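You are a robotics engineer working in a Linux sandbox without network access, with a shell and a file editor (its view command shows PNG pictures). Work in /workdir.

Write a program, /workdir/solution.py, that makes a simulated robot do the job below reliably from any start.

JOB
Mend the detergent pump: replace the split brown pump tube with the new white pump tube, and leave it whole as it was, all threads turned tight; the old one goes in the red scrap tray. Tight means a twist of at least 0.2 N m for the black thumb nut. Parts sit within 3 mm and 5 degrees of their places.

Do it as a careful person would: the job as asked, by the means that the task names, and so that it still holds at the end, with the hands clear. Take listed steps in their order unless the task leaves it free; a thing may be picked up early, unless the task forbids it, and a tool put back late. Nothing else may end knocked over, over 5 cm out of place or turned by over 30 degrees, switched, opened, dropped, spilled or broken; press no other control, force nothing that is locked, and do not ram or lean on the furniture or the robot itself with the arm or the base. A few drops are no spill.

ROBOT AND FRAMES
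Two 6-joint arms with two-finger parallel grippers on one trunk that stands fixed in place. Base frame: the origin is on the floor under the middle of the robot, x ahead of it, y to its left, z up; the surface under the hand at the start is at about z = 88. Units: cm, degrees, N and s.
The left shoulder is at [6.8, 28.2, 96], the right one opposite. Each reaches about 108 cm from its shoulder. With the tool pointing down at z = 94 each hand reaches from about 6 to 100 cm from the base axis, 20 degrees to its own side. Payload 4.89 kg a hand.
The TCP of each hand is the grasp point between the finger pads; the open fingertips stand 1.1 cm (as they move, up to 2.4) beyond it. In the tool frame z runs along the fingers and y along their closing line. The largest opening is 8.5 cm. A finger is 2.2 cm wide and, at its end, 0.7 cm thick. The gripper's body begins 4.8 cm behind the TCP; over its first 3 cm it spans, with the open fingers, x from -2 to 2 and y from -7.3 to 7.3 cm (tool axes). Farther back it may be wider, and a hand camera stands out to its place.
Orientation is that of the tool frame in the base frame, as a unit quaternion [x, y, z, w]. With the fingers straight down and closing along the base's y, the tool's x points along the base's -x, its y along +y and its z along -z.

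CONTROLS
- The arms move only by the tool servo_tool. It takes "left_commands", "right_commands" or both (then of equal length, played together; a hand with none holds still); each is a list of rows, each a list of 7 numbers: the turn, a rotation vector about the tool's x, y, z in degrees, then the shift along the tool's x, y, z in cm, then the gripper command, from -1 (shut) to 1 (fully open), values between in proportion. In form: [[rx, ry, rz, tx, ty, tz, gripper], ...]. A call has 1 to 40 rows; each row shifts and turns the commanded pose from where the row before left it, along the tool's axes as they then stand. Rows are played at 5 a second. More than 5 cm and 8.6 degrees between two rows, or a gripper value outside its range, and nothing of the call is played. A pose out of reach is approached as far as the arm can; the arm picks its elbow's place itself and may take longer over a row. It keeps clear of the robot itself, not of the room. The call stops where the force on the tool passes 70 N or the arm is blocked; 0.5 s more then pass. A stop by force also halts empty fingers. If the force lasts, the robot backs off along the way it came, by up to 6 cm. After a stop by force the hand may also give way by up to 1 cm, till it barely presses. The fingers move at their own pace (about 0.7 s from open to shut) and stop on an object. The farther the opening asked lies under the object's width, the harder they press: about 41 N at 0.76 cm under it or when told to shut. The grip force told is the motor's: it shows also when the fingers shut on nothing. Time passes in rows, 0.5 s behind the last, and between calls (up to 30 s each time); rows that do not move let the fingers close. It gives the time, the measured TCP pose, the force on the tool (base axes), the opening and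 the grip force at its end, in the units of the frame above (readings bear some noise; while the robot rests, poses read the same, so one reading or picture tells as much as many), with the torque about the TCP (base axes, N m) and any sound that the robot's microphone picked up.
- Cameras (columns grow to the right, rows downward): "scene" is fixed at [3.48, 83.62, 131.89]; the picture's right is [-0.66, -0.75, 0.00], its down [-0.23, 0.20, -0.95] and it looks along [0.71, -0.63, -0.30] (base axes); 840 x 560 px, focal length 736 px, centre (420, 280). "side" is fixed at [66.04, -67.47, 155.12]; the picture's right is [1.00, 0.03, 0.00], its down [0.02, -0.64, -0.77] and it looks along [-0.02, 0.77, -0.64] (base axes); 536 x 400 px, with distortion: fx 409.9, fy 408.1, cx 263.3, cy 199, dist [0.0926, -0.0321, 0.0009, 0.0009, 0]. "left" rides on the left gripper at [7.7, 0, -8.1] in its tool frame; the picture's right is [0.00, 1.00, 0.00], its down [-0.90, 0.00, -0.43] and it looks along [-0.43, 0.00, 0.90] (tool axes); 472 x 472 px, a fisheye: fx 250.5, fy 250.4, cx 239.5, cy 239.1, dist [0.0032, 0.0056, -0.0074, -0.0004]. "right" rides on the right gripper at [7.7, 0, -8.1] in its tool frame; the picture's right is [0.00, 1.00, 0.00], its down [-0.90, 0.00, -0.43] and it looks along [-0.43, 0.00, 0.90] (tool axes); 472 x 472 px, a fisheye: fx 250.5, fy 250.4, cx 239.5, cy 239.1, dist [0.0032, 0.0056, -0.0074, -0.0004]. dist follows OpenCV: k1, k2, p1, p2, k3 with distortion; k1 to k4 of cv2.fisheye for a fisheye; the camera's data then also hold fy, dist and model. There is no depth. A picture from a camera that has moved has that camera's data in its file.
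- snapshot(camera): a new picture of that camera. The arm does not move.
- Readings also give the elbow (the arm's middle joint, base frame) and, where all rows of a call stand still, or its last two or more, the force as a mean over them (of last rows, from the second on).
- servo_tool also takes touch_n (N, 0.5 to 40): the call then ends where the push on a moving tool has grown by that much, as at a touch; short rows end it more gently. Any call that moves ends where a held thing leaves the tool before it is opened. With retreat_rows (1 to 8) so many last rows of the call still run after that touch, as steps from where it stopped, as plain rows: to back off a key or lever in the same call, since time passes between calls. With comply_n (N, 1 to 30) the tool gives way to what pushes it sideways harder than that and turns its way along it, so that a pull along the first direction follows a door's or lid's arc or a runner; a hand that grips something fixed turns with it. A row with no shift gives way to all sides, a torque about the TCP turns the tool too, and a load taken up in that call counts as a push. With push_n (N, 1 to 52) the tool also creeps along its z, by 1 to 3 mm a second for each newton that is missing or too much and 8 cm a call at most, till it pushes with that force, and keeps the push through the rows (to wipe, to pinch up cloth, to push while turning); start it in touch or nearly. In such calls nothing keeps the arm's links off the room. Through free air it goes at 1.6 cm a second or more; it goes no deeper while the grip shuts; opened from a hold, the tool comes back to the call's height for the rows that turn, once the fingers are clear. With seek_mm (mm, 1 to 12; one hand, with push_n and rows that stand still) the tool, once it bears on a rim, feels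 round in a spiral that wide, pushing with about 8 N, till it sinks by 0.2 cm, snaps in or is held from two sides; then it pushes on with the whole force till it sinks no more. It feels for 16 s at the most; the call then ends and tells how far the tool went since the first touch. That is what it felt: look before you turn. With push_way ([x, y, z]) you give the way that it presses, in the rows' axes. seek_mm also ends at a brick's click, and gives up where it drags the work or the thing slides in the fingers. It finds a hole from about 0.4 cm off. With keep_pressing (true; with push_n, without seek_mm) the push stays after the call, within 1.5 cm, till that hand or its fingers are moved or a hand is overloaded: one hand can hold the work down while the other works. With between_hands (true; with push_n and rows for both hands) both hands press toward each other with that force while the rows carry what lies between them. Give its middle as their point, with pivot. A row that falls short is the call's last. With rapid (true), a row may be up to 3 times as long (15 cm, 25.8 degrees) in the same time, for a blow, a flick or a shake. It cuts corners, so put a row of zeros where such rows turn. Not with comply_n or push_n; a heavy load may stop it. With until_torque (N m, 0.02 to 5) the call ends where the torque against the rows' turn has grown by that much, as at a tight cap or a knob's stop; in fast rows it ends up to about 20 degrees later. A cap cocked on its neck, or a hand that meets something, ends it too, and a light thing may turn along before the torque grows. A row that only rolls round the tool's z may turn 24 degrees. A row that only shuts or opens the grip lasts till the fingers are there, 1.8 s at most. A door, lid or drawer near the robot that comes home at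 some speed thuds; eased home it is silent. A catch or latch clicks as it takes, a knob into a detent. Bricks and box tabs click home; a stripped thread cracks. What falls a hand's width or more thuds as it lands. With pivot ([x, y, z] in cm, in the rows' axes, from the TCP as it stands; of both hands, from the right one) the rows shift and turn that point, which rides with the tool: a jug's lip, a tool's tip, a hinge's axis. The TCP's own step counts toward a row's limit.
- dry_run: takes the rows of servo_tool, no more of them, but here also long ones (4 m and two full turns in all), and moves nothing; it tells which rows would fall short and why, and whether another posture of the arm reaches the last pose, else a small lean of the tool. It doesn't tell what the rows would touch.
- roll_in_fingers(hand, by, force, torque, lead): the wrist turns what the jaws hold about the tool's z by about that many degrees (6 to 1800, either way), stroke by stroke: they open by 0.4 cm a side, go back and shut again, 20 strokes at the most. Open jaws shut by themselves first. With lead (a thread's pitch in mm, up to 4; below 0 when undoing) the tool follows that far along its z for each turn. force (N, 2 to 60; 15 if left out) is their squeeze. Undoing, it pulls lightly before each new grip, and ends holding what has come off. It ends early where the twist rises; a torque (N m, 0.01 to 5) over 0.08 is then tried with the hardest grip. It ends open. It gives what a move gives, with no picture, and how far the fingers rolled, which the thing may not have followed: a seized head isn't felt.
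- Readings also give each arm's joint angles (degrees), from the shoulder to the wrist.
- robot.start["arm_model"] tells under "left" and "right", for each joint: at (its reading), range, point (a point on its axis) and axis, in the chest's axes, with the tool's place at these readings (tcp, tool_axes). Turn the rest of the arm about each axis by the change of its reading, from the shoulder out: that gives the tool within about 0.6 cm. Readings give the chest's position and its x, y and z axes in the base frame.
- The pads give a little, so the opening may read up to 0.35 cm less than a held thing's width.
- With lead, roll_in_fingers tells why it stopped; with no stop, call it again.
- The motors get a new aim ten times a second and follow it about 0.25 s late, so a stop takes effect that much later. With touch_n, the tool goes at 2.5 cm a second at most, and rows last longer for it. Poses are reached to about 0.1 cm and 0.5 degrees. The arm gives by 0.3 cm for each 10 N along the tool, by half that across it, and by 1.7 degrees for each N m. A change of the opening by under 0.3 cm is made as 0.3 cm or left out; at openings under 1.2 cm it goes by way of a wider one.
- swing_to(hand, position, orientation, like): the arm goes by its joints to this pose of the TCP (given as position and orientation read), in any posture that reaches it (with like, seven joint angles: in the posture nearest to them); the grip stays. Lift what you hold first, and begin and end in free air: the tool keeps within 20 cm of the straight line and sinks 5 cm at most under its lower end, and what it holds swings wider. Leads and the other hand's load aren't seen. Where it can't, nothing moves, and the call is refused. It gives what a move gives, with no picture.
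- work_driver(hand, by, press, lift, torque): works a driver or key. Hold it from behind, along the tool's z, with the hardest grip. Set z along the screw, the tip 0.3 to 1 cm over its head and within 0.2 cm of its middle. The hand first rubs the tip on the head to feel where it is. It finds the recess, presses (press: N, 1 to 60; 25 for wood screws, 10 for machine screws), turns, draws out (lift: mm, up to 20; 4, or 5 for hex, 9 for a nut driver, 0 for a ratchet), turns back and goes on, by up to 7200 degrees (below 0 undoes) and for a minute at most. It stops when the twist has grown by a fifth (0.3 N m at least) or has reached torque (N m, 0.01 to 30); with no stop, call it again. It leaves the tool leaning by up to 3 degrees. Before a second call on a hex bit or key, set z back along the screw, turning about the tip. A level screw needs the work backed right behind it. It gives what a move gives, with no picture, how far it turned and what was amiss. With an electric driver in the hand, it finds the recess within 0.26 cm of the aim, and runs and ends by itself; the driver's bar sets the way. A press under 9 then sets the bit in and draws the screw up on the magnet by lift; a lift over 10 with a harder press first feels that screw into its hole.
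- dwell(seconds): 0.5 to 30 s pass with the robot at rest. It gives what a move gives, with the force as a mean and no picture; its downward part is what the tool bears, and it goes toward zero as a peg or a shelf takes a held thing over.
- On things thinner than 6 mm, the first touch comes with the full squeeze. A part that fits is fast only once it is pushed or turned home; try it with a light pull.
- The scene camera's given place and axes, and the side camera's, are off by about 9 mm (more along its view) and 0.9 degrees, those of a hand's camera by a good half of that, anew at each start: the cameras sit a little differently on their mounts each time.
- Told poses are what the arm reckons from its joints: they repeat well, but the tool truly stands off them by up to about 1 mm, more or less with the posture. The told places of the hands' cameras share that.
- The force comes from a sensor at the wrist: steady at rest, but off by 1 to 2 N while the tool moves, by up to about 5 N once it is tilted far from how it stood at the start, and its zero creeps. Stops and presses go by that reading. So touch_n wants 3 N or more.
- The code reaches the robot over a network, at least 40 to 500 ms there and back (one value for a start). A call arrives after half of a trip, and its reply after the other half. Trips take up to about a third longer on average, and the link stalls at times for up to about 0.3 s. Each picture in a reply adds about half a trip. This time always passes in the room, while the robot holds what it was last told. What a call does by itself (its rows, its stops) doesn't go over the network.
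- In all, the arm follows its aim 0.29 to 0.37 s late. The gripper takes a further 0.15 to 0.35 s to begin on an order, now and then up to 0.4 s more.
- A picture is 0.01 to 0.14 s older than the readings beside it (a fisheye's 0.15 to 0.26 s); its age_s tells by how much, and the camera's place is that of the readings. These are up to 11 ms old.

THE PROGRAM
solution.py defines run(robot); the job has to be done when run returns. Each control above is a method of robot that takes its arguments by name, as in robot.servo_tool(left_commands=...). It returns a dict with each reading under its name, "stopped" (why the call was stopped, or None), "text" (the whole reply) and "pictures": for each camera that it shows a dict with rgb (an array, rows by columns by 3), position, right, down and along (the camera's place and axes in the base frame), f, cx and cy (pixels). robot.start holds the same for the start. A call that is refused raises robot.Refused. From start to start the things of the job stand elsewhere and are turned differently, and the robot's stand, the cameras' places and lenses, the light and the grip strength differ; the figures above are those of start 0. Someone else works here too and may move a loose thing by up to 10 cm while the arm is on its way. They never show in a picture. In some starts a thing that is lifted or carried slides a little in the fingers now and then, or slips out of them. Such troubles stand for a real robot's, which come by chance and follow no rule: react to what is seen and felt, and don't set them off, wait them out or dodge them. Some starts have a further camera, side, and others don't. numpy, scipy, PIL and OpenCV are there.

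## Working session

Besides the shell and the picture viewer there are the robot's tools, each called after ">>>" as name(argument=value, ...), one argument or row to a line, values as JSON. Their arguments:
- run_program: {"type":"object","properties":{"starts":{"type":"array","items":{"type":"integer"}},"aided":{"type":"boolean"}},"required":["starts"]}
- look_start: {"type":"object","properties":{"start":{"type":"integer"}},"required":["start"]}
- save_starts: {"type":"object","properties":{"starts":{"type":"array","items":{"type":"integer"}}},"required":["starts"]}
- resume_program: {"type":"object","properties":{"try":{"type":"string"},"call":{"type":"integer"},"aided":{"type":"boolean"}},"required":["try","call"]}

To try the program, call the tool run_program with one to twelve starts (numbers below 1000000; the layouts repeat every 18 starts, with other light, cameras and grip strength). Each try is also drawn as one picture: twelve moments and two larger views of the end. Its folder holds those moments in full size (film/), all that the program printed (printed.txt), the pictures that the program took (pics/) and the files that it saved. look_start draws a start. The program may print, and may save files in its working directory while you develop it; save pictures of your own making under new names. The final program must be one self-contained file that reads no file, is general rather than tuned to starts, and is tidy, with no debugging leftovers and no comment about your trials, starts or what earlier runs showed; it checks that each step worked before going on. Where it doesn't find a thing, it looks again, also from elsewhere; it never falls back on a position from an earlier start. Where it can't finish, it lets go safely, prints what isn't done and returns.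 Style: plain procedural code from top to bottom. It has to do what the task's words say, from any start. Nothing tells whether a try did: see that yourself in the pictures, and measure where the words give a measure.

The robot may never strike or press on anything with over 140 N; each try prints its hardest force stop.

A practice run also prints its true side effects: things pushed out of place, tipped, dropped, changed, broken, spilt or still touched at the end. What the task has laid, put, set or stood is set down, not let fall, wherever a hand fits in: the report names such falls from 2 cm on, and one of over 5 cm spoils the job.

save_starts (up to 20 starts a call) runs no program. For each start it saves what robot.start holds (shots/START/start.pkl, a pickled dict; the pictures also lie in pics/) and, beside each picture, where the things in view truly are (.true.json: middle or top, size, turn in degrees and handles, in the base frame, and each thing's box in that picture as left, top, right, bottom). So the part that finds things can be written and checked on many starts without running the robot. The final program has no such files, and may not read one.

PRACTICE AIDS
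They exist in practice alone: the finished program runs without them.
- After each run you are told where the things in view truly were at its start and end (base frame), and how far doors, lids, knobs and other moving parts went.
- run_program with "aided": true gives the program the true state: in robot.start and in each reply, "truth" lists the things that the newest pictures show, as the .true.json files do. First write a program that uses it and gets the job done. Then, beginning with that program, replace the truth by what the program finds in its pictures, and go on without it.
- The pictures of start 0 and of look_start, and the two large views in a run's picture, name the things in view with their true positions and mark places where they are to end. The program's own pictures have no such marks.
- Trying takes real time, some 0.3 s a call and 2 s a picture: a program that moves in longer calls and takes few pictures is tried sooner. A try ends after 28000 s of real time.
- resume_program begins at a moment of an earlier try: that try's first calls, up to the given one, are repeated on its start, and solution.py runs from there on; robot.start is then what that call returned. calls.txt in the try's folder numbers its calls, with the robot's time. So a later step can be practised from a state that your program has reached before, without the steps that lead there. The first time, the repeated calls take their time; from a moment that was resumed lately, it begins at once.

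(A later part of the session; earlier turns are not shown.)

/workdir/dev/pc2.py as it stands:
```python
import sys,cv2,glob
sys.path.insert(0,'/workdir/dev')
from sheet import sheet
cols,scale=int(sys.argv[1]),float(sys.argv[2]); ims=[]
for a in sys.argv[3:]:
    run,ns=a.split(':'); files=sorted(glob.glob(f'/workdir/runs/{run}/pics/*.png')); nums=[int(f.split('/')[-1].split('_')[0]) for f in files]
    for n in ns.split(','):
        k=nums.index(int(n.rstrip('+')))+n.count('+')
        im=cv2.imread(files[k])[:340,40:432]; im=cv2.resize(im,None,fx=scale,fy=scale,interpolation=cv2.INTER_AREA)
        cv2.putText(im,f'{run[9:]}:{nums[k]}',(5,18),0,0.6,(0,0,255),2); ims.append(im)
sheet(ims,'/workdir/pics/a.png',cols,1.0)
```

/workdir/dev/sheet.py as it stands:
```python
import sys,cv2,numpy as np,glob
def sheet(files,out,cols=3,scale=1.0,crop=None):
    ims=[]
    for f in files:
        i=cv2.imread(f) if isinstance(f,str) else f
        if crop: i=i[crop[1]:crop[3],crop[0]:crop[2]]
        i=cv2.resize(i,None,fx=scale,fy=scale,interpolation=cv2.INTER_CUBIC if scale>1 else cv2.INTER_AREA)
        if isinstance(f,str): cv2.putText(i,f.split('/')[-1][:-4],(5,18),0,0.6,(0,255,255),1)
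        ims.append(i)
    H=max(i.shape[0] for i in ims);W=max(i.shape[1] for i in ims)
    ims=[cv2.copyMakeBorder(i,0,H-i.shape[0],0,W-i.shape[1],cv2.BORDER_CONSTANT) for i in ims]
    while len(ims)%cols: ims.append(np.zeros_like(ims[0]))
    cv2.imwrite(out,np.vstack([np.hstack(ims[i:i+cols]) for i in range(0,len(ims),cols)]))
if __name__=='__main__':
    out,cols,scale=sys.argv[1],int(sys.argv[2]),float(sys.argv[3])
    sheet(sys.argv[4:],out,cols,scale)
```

```bash
cd /workdir && ls runs | tail -20 && for r in 036_start3006 036_start3007 036_start3009 036_start3010 036_start3013 036_start3015 037_start3018 037_start3021; do echo $r; ls runs/$r/pics/*.png | xargs -n1 basename | tr '\n' ' '; echo; cat runs/$r/printed.txt | head; done
```

```text
035_start123
035_start124
036_start3006
036_start3007
036_start3008
036_start3009
036_start3010
036_start3011
036_start3012
036_start3013
036_start3014
036_start3015
036_start3016
036_start3017
037_start3018
037_start3019
037_start3020
037_start3021
037_start3022
037_start3023
036_start3006
000_left.png 000_right.png 000_scene.png 000_side.png 003_right.png 007_right.png 011_right.png 015_left.png 019_left.png 023_left.png 027_left.png 031_left.png 035_left.png 039_left.png 043_left.png 047_left.png 051_left.png 054_left.png 058_left.png 106_left.png 116_left.png 119_left.png 164_left.png 174_left.png 177_left.png 187_left.png 197_left.png 200_left.png 210_left.png 219_left.png 223_left.png 232_left.png 242_left.png 246_right.png 249_right.png 252_right.png 256_right.png 259_right.png 262_right.png 272_right.png 281_right.png 284_right.png 289_left.png 298_left.png 311_left.png 314_left.png 323_left.png 334_left.png 337_left.png 349_left.png 352_left.png 355_left.png 366_left.png 376_left.png 380_left.png 389_left.png 399_left.png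 449_left.png 452_left.png 461_left.png 472_left.png 521_left.png 
The pump is mended.
036_start3007
000_left.png 000_right.png 000_scene.png 000_side.png 003_right.png 007_right.png 011_right.png 015_left.png 018_left.png 023_left.png 027_left.png 031_left.png 035_left.png 039_left.png 043_left.png 047_left.png 051_left.png 054_left.png 058_left.png 106_left.png 116_left.png 119_left.png 164_left.png 174_left.png 177_left.png 190_left.png 193_left.png 197_left.png 208_left.png 218_left.png 221_left.png 231_left.png 240_left.png 243_left.png 253_left.png 262_left.png 267_right.png 270_right.png 273_right.png 276_right.png 279_right.png 283_right.png 292_right.png 302_right.png 305_right.png 309_left.png 319_left.png 331_left.png 334_left.png 344_left.png 354_left.png 357_left.png 367_left.png 377_left.png 380_left.png 392_left.png 395_left.png 398_left.png 409_left.png 421_left.png 471_left.png 474_left.png 483_left.png 496_left.png 543_left.png 
The pump is mended.
036_start3009
000_left.png 000_right.png 000_scene.png 000_side.png 003_right.png 007_right.png 011_right.png 015_left.png 019_left.png 023_left.png 027_right.png 031_right.png 035_right.png 039_right.png 043_left.png 047_left.png 051_left.png 055_left.png 059_left.png 063_left.png 067_left.png 071_left.png 075_left.png 079_left.png 082_left.png 085_left.png 090_left.png 135_left.png 145_left.png 148_left.png 192_left.png 202_left.png 205_left.png 215_left.png 224_left.png 228_left.png 237_left.png 247_left.png 250_left.png 259_left.png 269_left.png 273_right.png 276_right.png 279_right.png 283_right.png 286_right.png 289_right.png 298_right.png 308_right.png 311_right.png 315_left.png 326_left.png 329_left.png 332_left.png 336_left.png 339_left.png 342_left.png 353_left.png 365_left.png 369_left.png 378_left.png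 393_left.png 396_left.png 405_left.png 415_left.png 419_left.png 428_left.png 438_left.png 487_left.png 490_left.png 499_left.png 509_left.png 559_left.png 
The pump is mended.
036_start3010
000_left.png 000_right.png 000_scene.png 000_side.png 003_right.png 007_right.png 011_right.png 015_left.png 018_left.png 022_left.png 026_left.png 030_left.png 034_left.png 038_left.png 042_left.png 046_left.png 049_left.png 053_left.png 057_left.png 104_left.png 114_left.png 117_left.png 162_left.png 172_left.png 175_left.png 185_left.png 193_left.png 197_left.png 200_left.png 211_left.png 221_left.png 224_left.png 233_left.png 243_left.png 246_left.png 256_left.png 265_left.png 269_right.png 273_right.png 276_right.png 279_right.png 282_right.png 285_right.png 295_right.png 299_right.png 307_right.png 311_right.png 314_right.png 325_right.png 334_right.png 337_right.png 342_left.png 351_left.png 366_left.png 369_left.png 378_left.png 391_left.png 394_left.png 403_left.png 414_left.png 417_left.png 426_left.png 436_left.png 484_left.png 487_left.png 496_left.png 507_left.png 553_left.png 
The pump is mended.
036_start3013
000_left.png 000_right.png 000_scene.png 000_side.png 003_right.png 007_right.png 011_right.png 015_left.png 018_left.png 023_left.png 027_left.png 031_left.png 035_left.png 039_left.png 043_left.png 047_left.png 051_left.png 054_left.png 058_left.png 109_left.png 112_left.png 115_left.png 130_left.png 133_left.png 137_left.png 148_left.png 158_left.png 161_left.png 205_left.png 215_left.png 218_left.png 227_left.png 237_left.png 240_left.png 250_left.png 259_left.png 262_left.png 272_left.png 281_left.png 286_right.png 289_right.png 292_right.png 295_right.png 298_right.png 301_right.png 311_right.png 315_right.png 325_right.png 328_right.png 332_left.png 341_left.png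 345_left.png 358_left.png 361_left.png 370_left.png 381_left.png 384_left.png 393_left.png 404_left.png 407_left.png 416_left.png 427_left.png 477_left.png 480_left.png 489_left.png 500_left.png 548_left.png 
The pump is mended.
036_start3015
000_left.png 000_right.png 000_scene.png 000_side.png 003_right.png 007_right.png 011_right.png 015_left.png 018_left.png 022_left.png 026_left.png 030_left.png 034_left.png 038_left.png 042_left.png 046_left.png 049_left.png 053_left.png 057_left.png 104_left.png 114_left.png 117_left.png 162_left.png 172_left.png 175_left.png 185_left.png 194_left.png 197_left.png 200_left.png 211_left.png 221_left.png 224_left.png 233_left.png 243_left.png 246_left.png 256_left.png 265_left.png 270_right.png 273_right.png 276_right.png 279_right.png 282_right.png 285_right.png 295_right.png 298_right.png 308_right.png 311_right.png 315_left.png 324_left.png 337_left.png 340_left.png 349_left.png 360_left.png 363_left.png 372_left.png 377_left.png 387_left.png 390_left.png 400_left.png 410_left.png 457_left.png 460_left.png 469_left.png 482_left.png 531_left.png 
The pump is mended.
037_start3018
000_left.png 000_right.png 000_scene.png 000_side.png 003_right.png 007_right.png 011_right.png 015_left.png 019_left.png 023_left.png 027_left.png 031_left.png 035_left.png 039_left.png 043_left.png 047_left.png 051_left.png 054_left.png 058_left.png 106_left.png 116_left.png 119_left.png 165_left.png 174_left.png 178_left.png 187_left.png 197_left.png 200_left.png 210_left.png 220_left.png 223_left.png 232_left.png 242_left.png 247_right.png 250_right.png 253_right.png 256_right.png 259_right.png 263_right.png 272_right.png 282_right.png 285_right.png 289_left.png 299_left.png 311_left.png 315_left.png 324_left.png 335_left.png 338_left.png 350_left.png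 354_left.png 357_left.png 371_left.png 374_left.png 377_left.png 390_left.png 393_left.png 396_left.png 407_left.png 417_left.png 420_left.png 430_left.png 440_left.png 490_left.png 493_left.png 502_left.png 512_left.png 558_left.png 
The pump is mended.
037_start3021
000_left.png 000_right.png 000_scene.png 000_side.png 003_right.png 007_right.png 011_right.png 015_left.png 018_left.png 022_left.png 026_left.png 030_left.png 034_left.png 038_left.png 042_left.png 046_left.png 050_left.png 053_left.png 057_left.png 104_left.png 114_left.png 118_left.png 163_left.png 172_left.png 176_left.png 185_left.png 195_left.png 198_left.png 208_left.png 218_left.png 221_left.png 230_left.png 240_left.png 244_right.png 247_right.png 251_right.png 254_right.png 257_right.png 260_right.png 270_right.png 279_right.png 282_right.png 287_left.png 296_left.png 309_left.png 312_left.png 322_left.png 332_left.png 335_left.png 345_left.png 355_left.png 358_left.png 368_left.png 378_left.png 426_left.png 429_left.png 439_left.png 443_left.png 446_left.png 449_left.png 452_left.png 456_left.png 466_left.png 477_left.png 521_left.png 524_left.png 527_left.png 530_left.png 
The pump is mended.
```

```bash
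cd /workdir && python dev/pc2.py 6 0.62 036_start3006:337,349,352 036_start3007:177,190,193,380,392,395 036_start3009:315,326,329,332,336,339 036_start3010:185,193,197,299,307,311 036_start3015:185,194,197 && cp pics/a.png pics/slips1.png && python dev/pc2.py 6 0.62 036_start3013:58,109,112,115,130,133 037_start3018:338,350,354,357,371,374,377,390,393 037_start3021:429,439,443,446,449,452,477,521,524,527,530 && cp pics/a.png pics/slips2.png
```

```text
(no output)
```

View /workdir/pics/slips1.png

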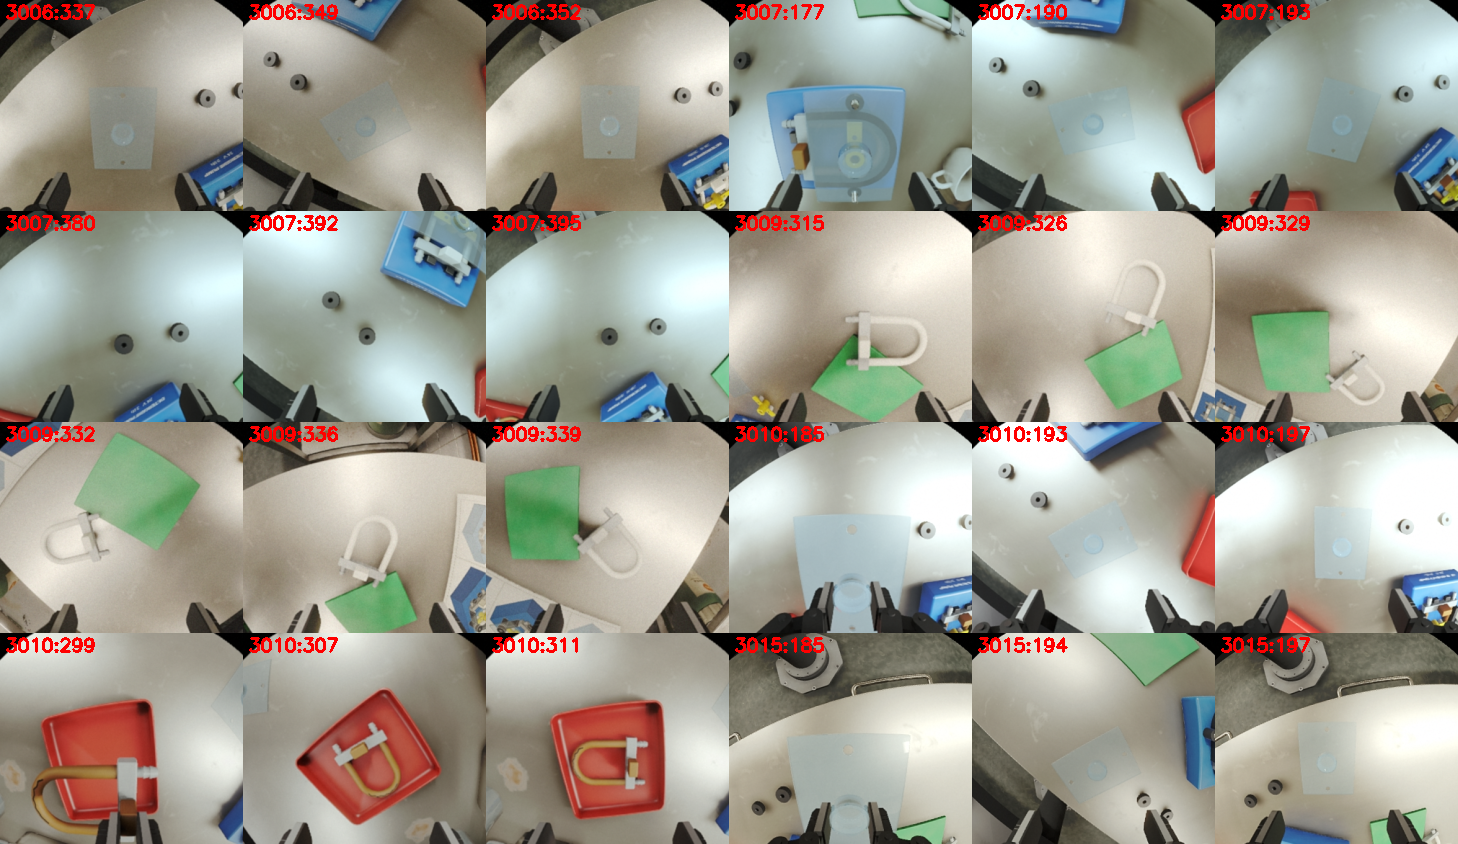

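View /workdir/pics/slips2.png

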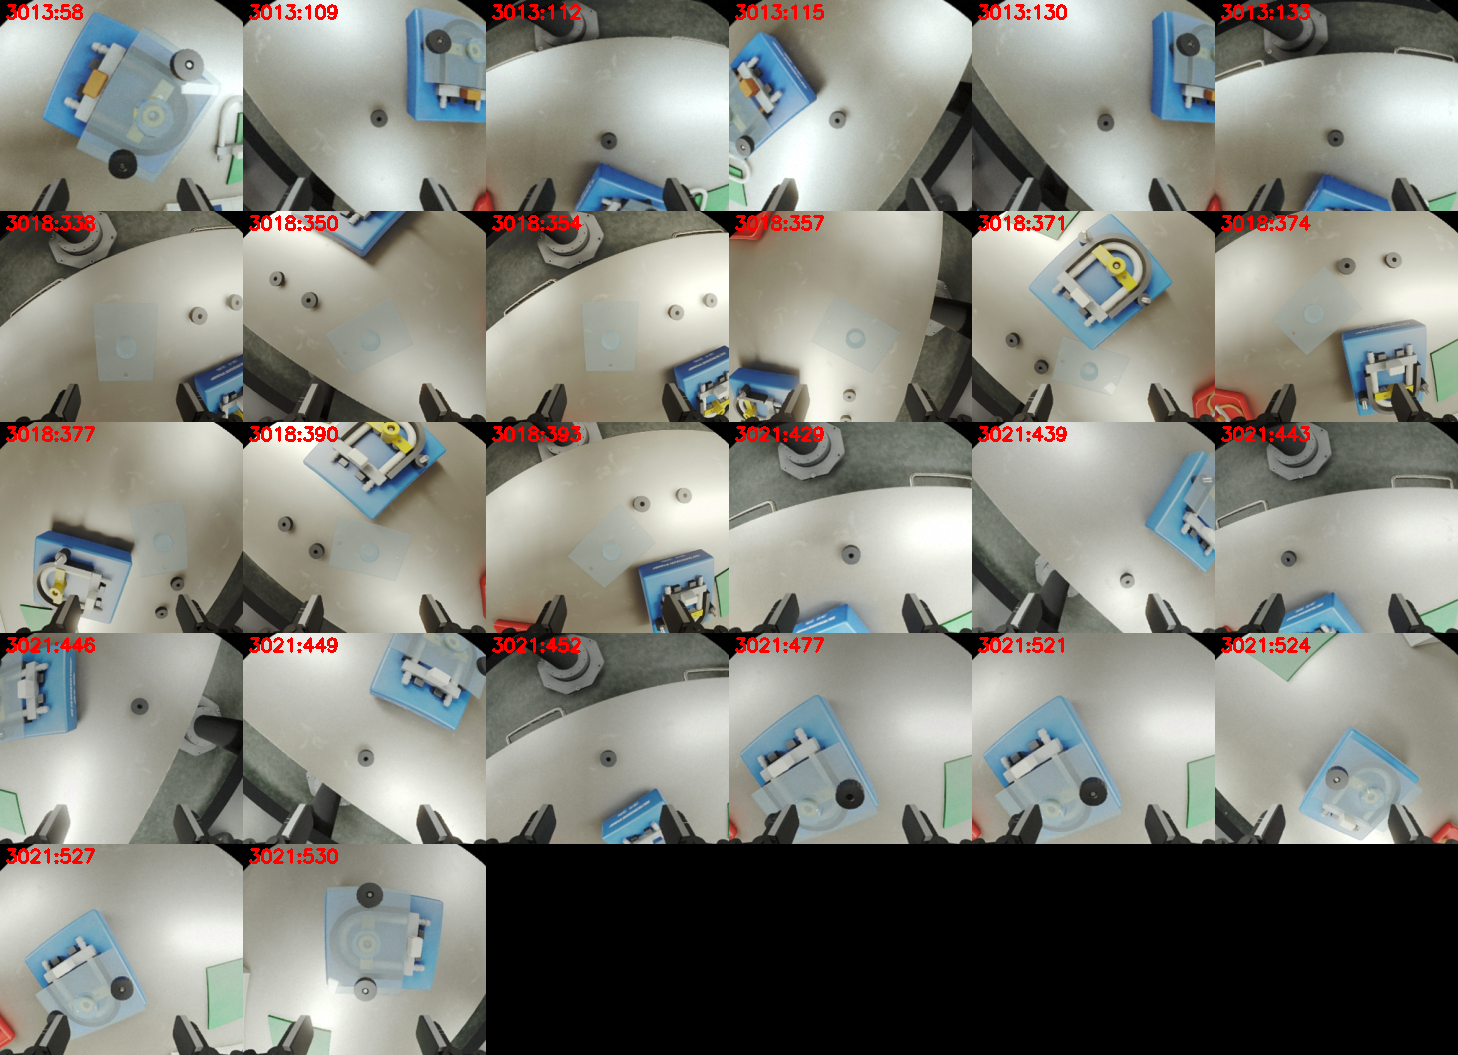

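```bash
cd /workdir && ls runs/036_start3006; sed -n '336,350p' runs/036_start3006/calls.txt | cut -c1-260; echo ...; for r in runs/036_* runs/037_*; do echo "$r: $(grep -ciE 'left the|slip|thud|empty|lost' $r/calls.txt)"; done; echo; grep -iE 'left the|slip|thud|empty|lost' runs/036_*/calls.txt runs/037_*/calls.txt | cut -c1-260 | head -40
```

```text
calls.txt
film
film.png
pics
printed.txt
solution.py
336 853.6 s snapshot
337 860.6 s servo_tool
338 862.0 s dwell
339 862.4 s snapshot
340 865.2 s servo_tool
341 866.4 s servo_tool
342 871.6 s servo_tool
343 873.8 s servo_tool
344 876.2 s servo_tool
345 878.4 s servo_tool
346 880.7 s servo_tool
347 882.0 s dwell
348 882.4 s snapshot
349 885.5 s servo_tool
350 887.1 s servo_tool
...
runs/036_start3006: 0
runs/036_start3007: 0
runs/036_start3008: 0
runs/036_start3009: 0
runs/036_start3010: 0
runs/036_start3011: 0
runs/036_start3012: 0
runs/036_start3013: 0
runs/036_start3014: 0
runs/036_start3015: 0
runs/036_start3016: 0
runs/036_start3017: 0
runs/037_start3018: 0
runs/037_start3019: 0
runs/037_start3020: 0
runs/037_start3021: 0
runs/037_start3022: 0
runs/037_start3023: 0
```

```bash
cd /workdir && grep -nE 'Dropped|Lost|raise |except ' solution.py | head -70
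```

```text
23:class Lost(Exception):
575:        raise Lost
593:        raise Trouble(f"the {job.hand} hand can't get to {pose[:3, 3].round(1)}")
773:        raise Trouble(f"the {name} can't be found")
828:    raise Trouble(f"the {name} can't be found")
839:            raise Lost
845:    raise Trouble(f"the {name} can't be seen steadily")
872:    raise Trouble('not found: ' + ', '.join(name for name, fits in seen.items() if not fits))
894:    raise Trouble(f"the {job.hand} camera's views of the {name} don't agree")
930:        raise Lost
938:        raise Lost
971:    raise Trouble(f"the {name} doesn't come off")
1031:        raise Lost
1043:        raise Trouble('there is no room on the counter')
1080:        raise Lost
1113:        raise Lost
1186:        raise Lost
1250:        except Lost:
1252:    raise Trouble(f"the {name} doesn't get to its place")
1289:    except Lost:
1304:    except (Trouble, robot.Refused) as trouble:
1308:    except (Trouble, robot.Refused) as trouble:
```

```bash
cd /workdir && sed -n '562,596p;918,945p;1020,1036p;1066,1118p;1222,1310p' solution.py
```

```text
        mix = np.array([1 - share, share])
        change = inv(before) @ tool_at(mix @ places, mix @ yaws) @ frame(turn=mix @ leans)
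        turn, shift = turn_of(change).round(1), change[:3, 3].round(2)
        rows.append([*turn.tolist(), *shift.tolist(), job.grip])
        before = before @ frame(shift, turn)
    return rows


def settle(job):
    """Let the arm come to rest and make sure that the fingers still have their part."""
    job.reading = job.robot.dwell(seconds=0.5)
    if job.held and opening(job) < 0.5:
        job.poses[job.held], job.held = tool_now(job) @ job.hold, None
        raise Lost


def play(job, rows, **options):
    """Play rows and keep track of the commanded pose. Tells whether all of them were played."""
    for first in range(0, len(rows), 40):
        job.reading = job.robot.servo_tool(**{job.hand + '_commands': rows[first:first + 40]}, **options)
        if job.reading['stopped'] or 'push_n' in options or 'out of reach' in job.reading['text']:
            job.aim = tool_now(job)
            settle(job)
            return False
    for row in rows:
        job.aim = job.aim @ frame(row[3:6], row[:3])
    return True


def move(job, pose, step=4.0):
    if not play(job, rows_to(job, pose, step)) and not near(job.aim, pose, 1, 5):
        raise Trouble(f"the {job.hand} hand can't get to {pose[:3, 3].round(1)}")
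    miss = inv(job.aim) @ tool_now(job)
    job.aim = job.aim @ frame(0.25 * miss[:3, 3], 0.25 * turn_of(miss))


def grip_of(job, name):
    """The tool's pose for taking the part, the way round that the wrist can also bring to the part's seat."""
    poses = [pose_of(job, name)] + [seat_of(job, name)] * (name != 'old tube')
    grips = [[pose @ tool_at(THINGS[name].grip, yaw) for pose in poses] for yaw in (0, 180)]
    return min(grips, key=lambda tools: max(abs(wrist_angle(job.hand, tool)) for tool in tools))[0]


def shut_on(job, width):
    set_opening(job, 0)
    if abs(opening(job) - width) > 0.4:
        set_opening(job, width + SPARE)
        raise Lost


def take(job, tool, width, wide):
    """Come down to this pose with the fingers so wide, and shut them on something of this width."""
    set_opening(job, wide)
    move(job, at_height(tool, job.aim[2, 3]))
    if touches(job, tool, gently=False) and not near(job.aim, tool, 0.4, 3):
        raise Lost
    shut_on(job, width)


def grasp(job, name):
    close_in(job, 'pump' if name in job.mounted else name, lambda: grip_of(job, name))
    take(job, grip_of(job, name), THINGS[name].width, THINGS[name].width + SPARE)

    name = job.held
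    lower(job, goal, [(0, 1.2), (0, -0.7)])
    if abs(gap_to(job, goal)) > 0.35:
        look(job)
        if abs(gap_to(job, goal)) > 0.45:
            rise(job)
            return False
    job.poses[name] = goal
    back_off(job)
    seen = sighted(job, look(job), name) or traced(job, name, middle_of(job, name)[:2])
    if not seen or apart(job.poses[name], goal) > 1.5 or tilt_of(job.poses[name]) > 12:
        raise Lost
    return True


def free_spot(job, room, hands, close_to):
    """The place on the bare counter, with this much room and in these hands' reach, that is nearest to close_to."""
    find(job, 'tray')
    return norm(middle_of(job, name) - middle_of(job, 'tray')) < 2.5


def seated(job, name, views):
    others = [(thing, pose) for thing, pose in surroundings(job, name) if thing is not THINGS[name]]
    found = fit(views, scene_of(job, name), seat_of(job, name), (0.1, 0.1, 0.1, 2, 2, 3), others=others)
    return found.match >= 0.5 and near(found.pose, seat_of(job, name), 0.3, 5)


def check_seat(job, name):
    """Make sure by a look, if need be from three sides, that the part is where it belongs."""
    view = close_in(job, 'pump', lambda: grip_of(job, name))
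    if not seated(job, name, [view]) and not seated(job, name, look_round(job, seat_of(job, name)[:2, 3])):
        raise Lost


def snug(job, name):
    """Turn the seated nut on in small steps till it bears a lasting twist. Tells whether it does."""
    free, twists = twist(job), []
    regrip(job, name, 40)
    for _ in range(24):
        roll(job, 3)
        twists.append(twist(job) - free)
        if sum(twists[-4:]) > 4 * TIGHT:
            return True
    return False


def tighten(job, name):
    """Screw down a nut that stands on its thread. It has to get tight, and not before its last turns."""
    grasp(job, name)
    turned = 0
    while turned + STROKE < 360 * TURNS - 100:
        by = stroke(job, name, 1, until_torque=0.2)
        turned += by
        if by < STROKE - 10:
            break
    for _ in range(4):
        job.reading = job.robot.roll_in_fingers(hand=job.hand, by=900, force=40, torque=0.25, lead=10 * PITCH)
        turned += job.reading['fingers rolled']
        if 'torque asked for' in job.reading['text']:
            break
    job.aim, job.mounted[name] = tool_now(job), THINGS[name].seat
    tight = turned > 360 * (TURNS - 1.5) and snug(job, name)
    back_off(job)
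    if not tight:
        raise Lost


def mount(job, name):
    """Put the held part in its place on the pump. Tells whether it sits there."""
    part, above = THINGS[name], TURNS * PITCH * ('nut' in name)
    above = np.clip(pose[2, 3] - seat_of(job, name)[2, 3], 0, TURNS * PITCH) * ('nut' in name)
    if tilt_of(pose) < 12 and near(handy(job, name, pose), seat_of(job, name, above), 0.35, 6):
        job.mounted[name] = raised(part.seat, above)
        del job.poses[name]
        return True
    if off_counter(name, pose) < 1.3 and tilt_of(pose) < 12 and job.misses < 3:
        tool, wide = grip_of(job, name), part.width + SPARE
        if relief(surroundings(job, name), middle_of(job, name))(carry(tool, hand_points(wide))) > -0.1:
            job.poses[name] = pose_of(job, name)
            seize(job, name, tool, part.width, wide)
            return True
    seize(job, name, *best_pinch(job, name))
    lay_aside(job)
    return False


def shift(job, name, put):
    """Take the part and put it, anew whenever it slips out or doesn't end where it should."""
    lost = False
    for _ in range(16):
        try:
            lost = lost and not retrieve(job, name)
            if not lost:
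                if not job.held:
                    pick(job, name)
                if put(job, name):
                    job.to_do.pop(0)
                    return
        except Lost:
            lost = True
    raise Trouble(f"the {name} doesn't get to its place")


# ---------------------------------------------------------------- the job

TAKEN_OFF = ('first nut', 'second nut', 'cover', 'rotor', 'old tube')
PUT_ON = ('new tube', 'rotor', 'cover', 'first nut', 'second nut')


def best_hand(job, *names):
    return max(SIDES, key=lambda hand: min(ceiling(hand, middle_of(job, name)) for name in names))


def mend(job):
    survey(job)
    worker = best_hand(job, 'pump', 'new tube')
    use(job, worker)
    calibrate(job, 'pump')
    trace(job, 'new tube')
    for name in TAKEN_OFF:
        shift(job, name, park)

    use(job, best_hand(job, 'tray', 'old tube'))
    if job.hand not in job.mounts:
        calibrate(job, 'old tube')
    shift(job, 'old tube', scrap)

    use(job, worker)
    for name in PUT_ON:
        shift(job, name, mount)


def let_go(job):
    """Put down what the hand still holds and take the hand away."""
    try:
        if job.held:
            lay_aside(job)
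    except Lost:
        pass
    back_off(job)
    rest(job)


def run(robot):
    job = SimpleNamespace(robot=robot, reading=robot.start, hand='left', grip=1.0, held=None, hold=None, mounts={}, poses={},
                          mounted={name: THINGS[name].seat for name in TAKEN_OFF}, bare=np.zeros(PLOT.shape[:2]),
                          chance=np.random.default_rng(0), misses=0,
                          to_do=[f'take off the {name}' for name in TAKEN_OFF] + ['put the old tube in the tray']
                          + [f'put on the {name}' for name in PUT_ON])
    job.aim = tool_now(job)
    try:
        mend(job)
    except (Trouble, robot.Refused) as trouble:
        print(f'Stopped because {trouble}.')
    try:
        let_go(job)
    except (Trouble, robot.Refused) as trouble:
        print(f'The hand is not clear because {trouble}.')
    print('Not done: ' + ', '.join(job.to_do) + '.' if job.to_do else 'The pump is mended.')
```

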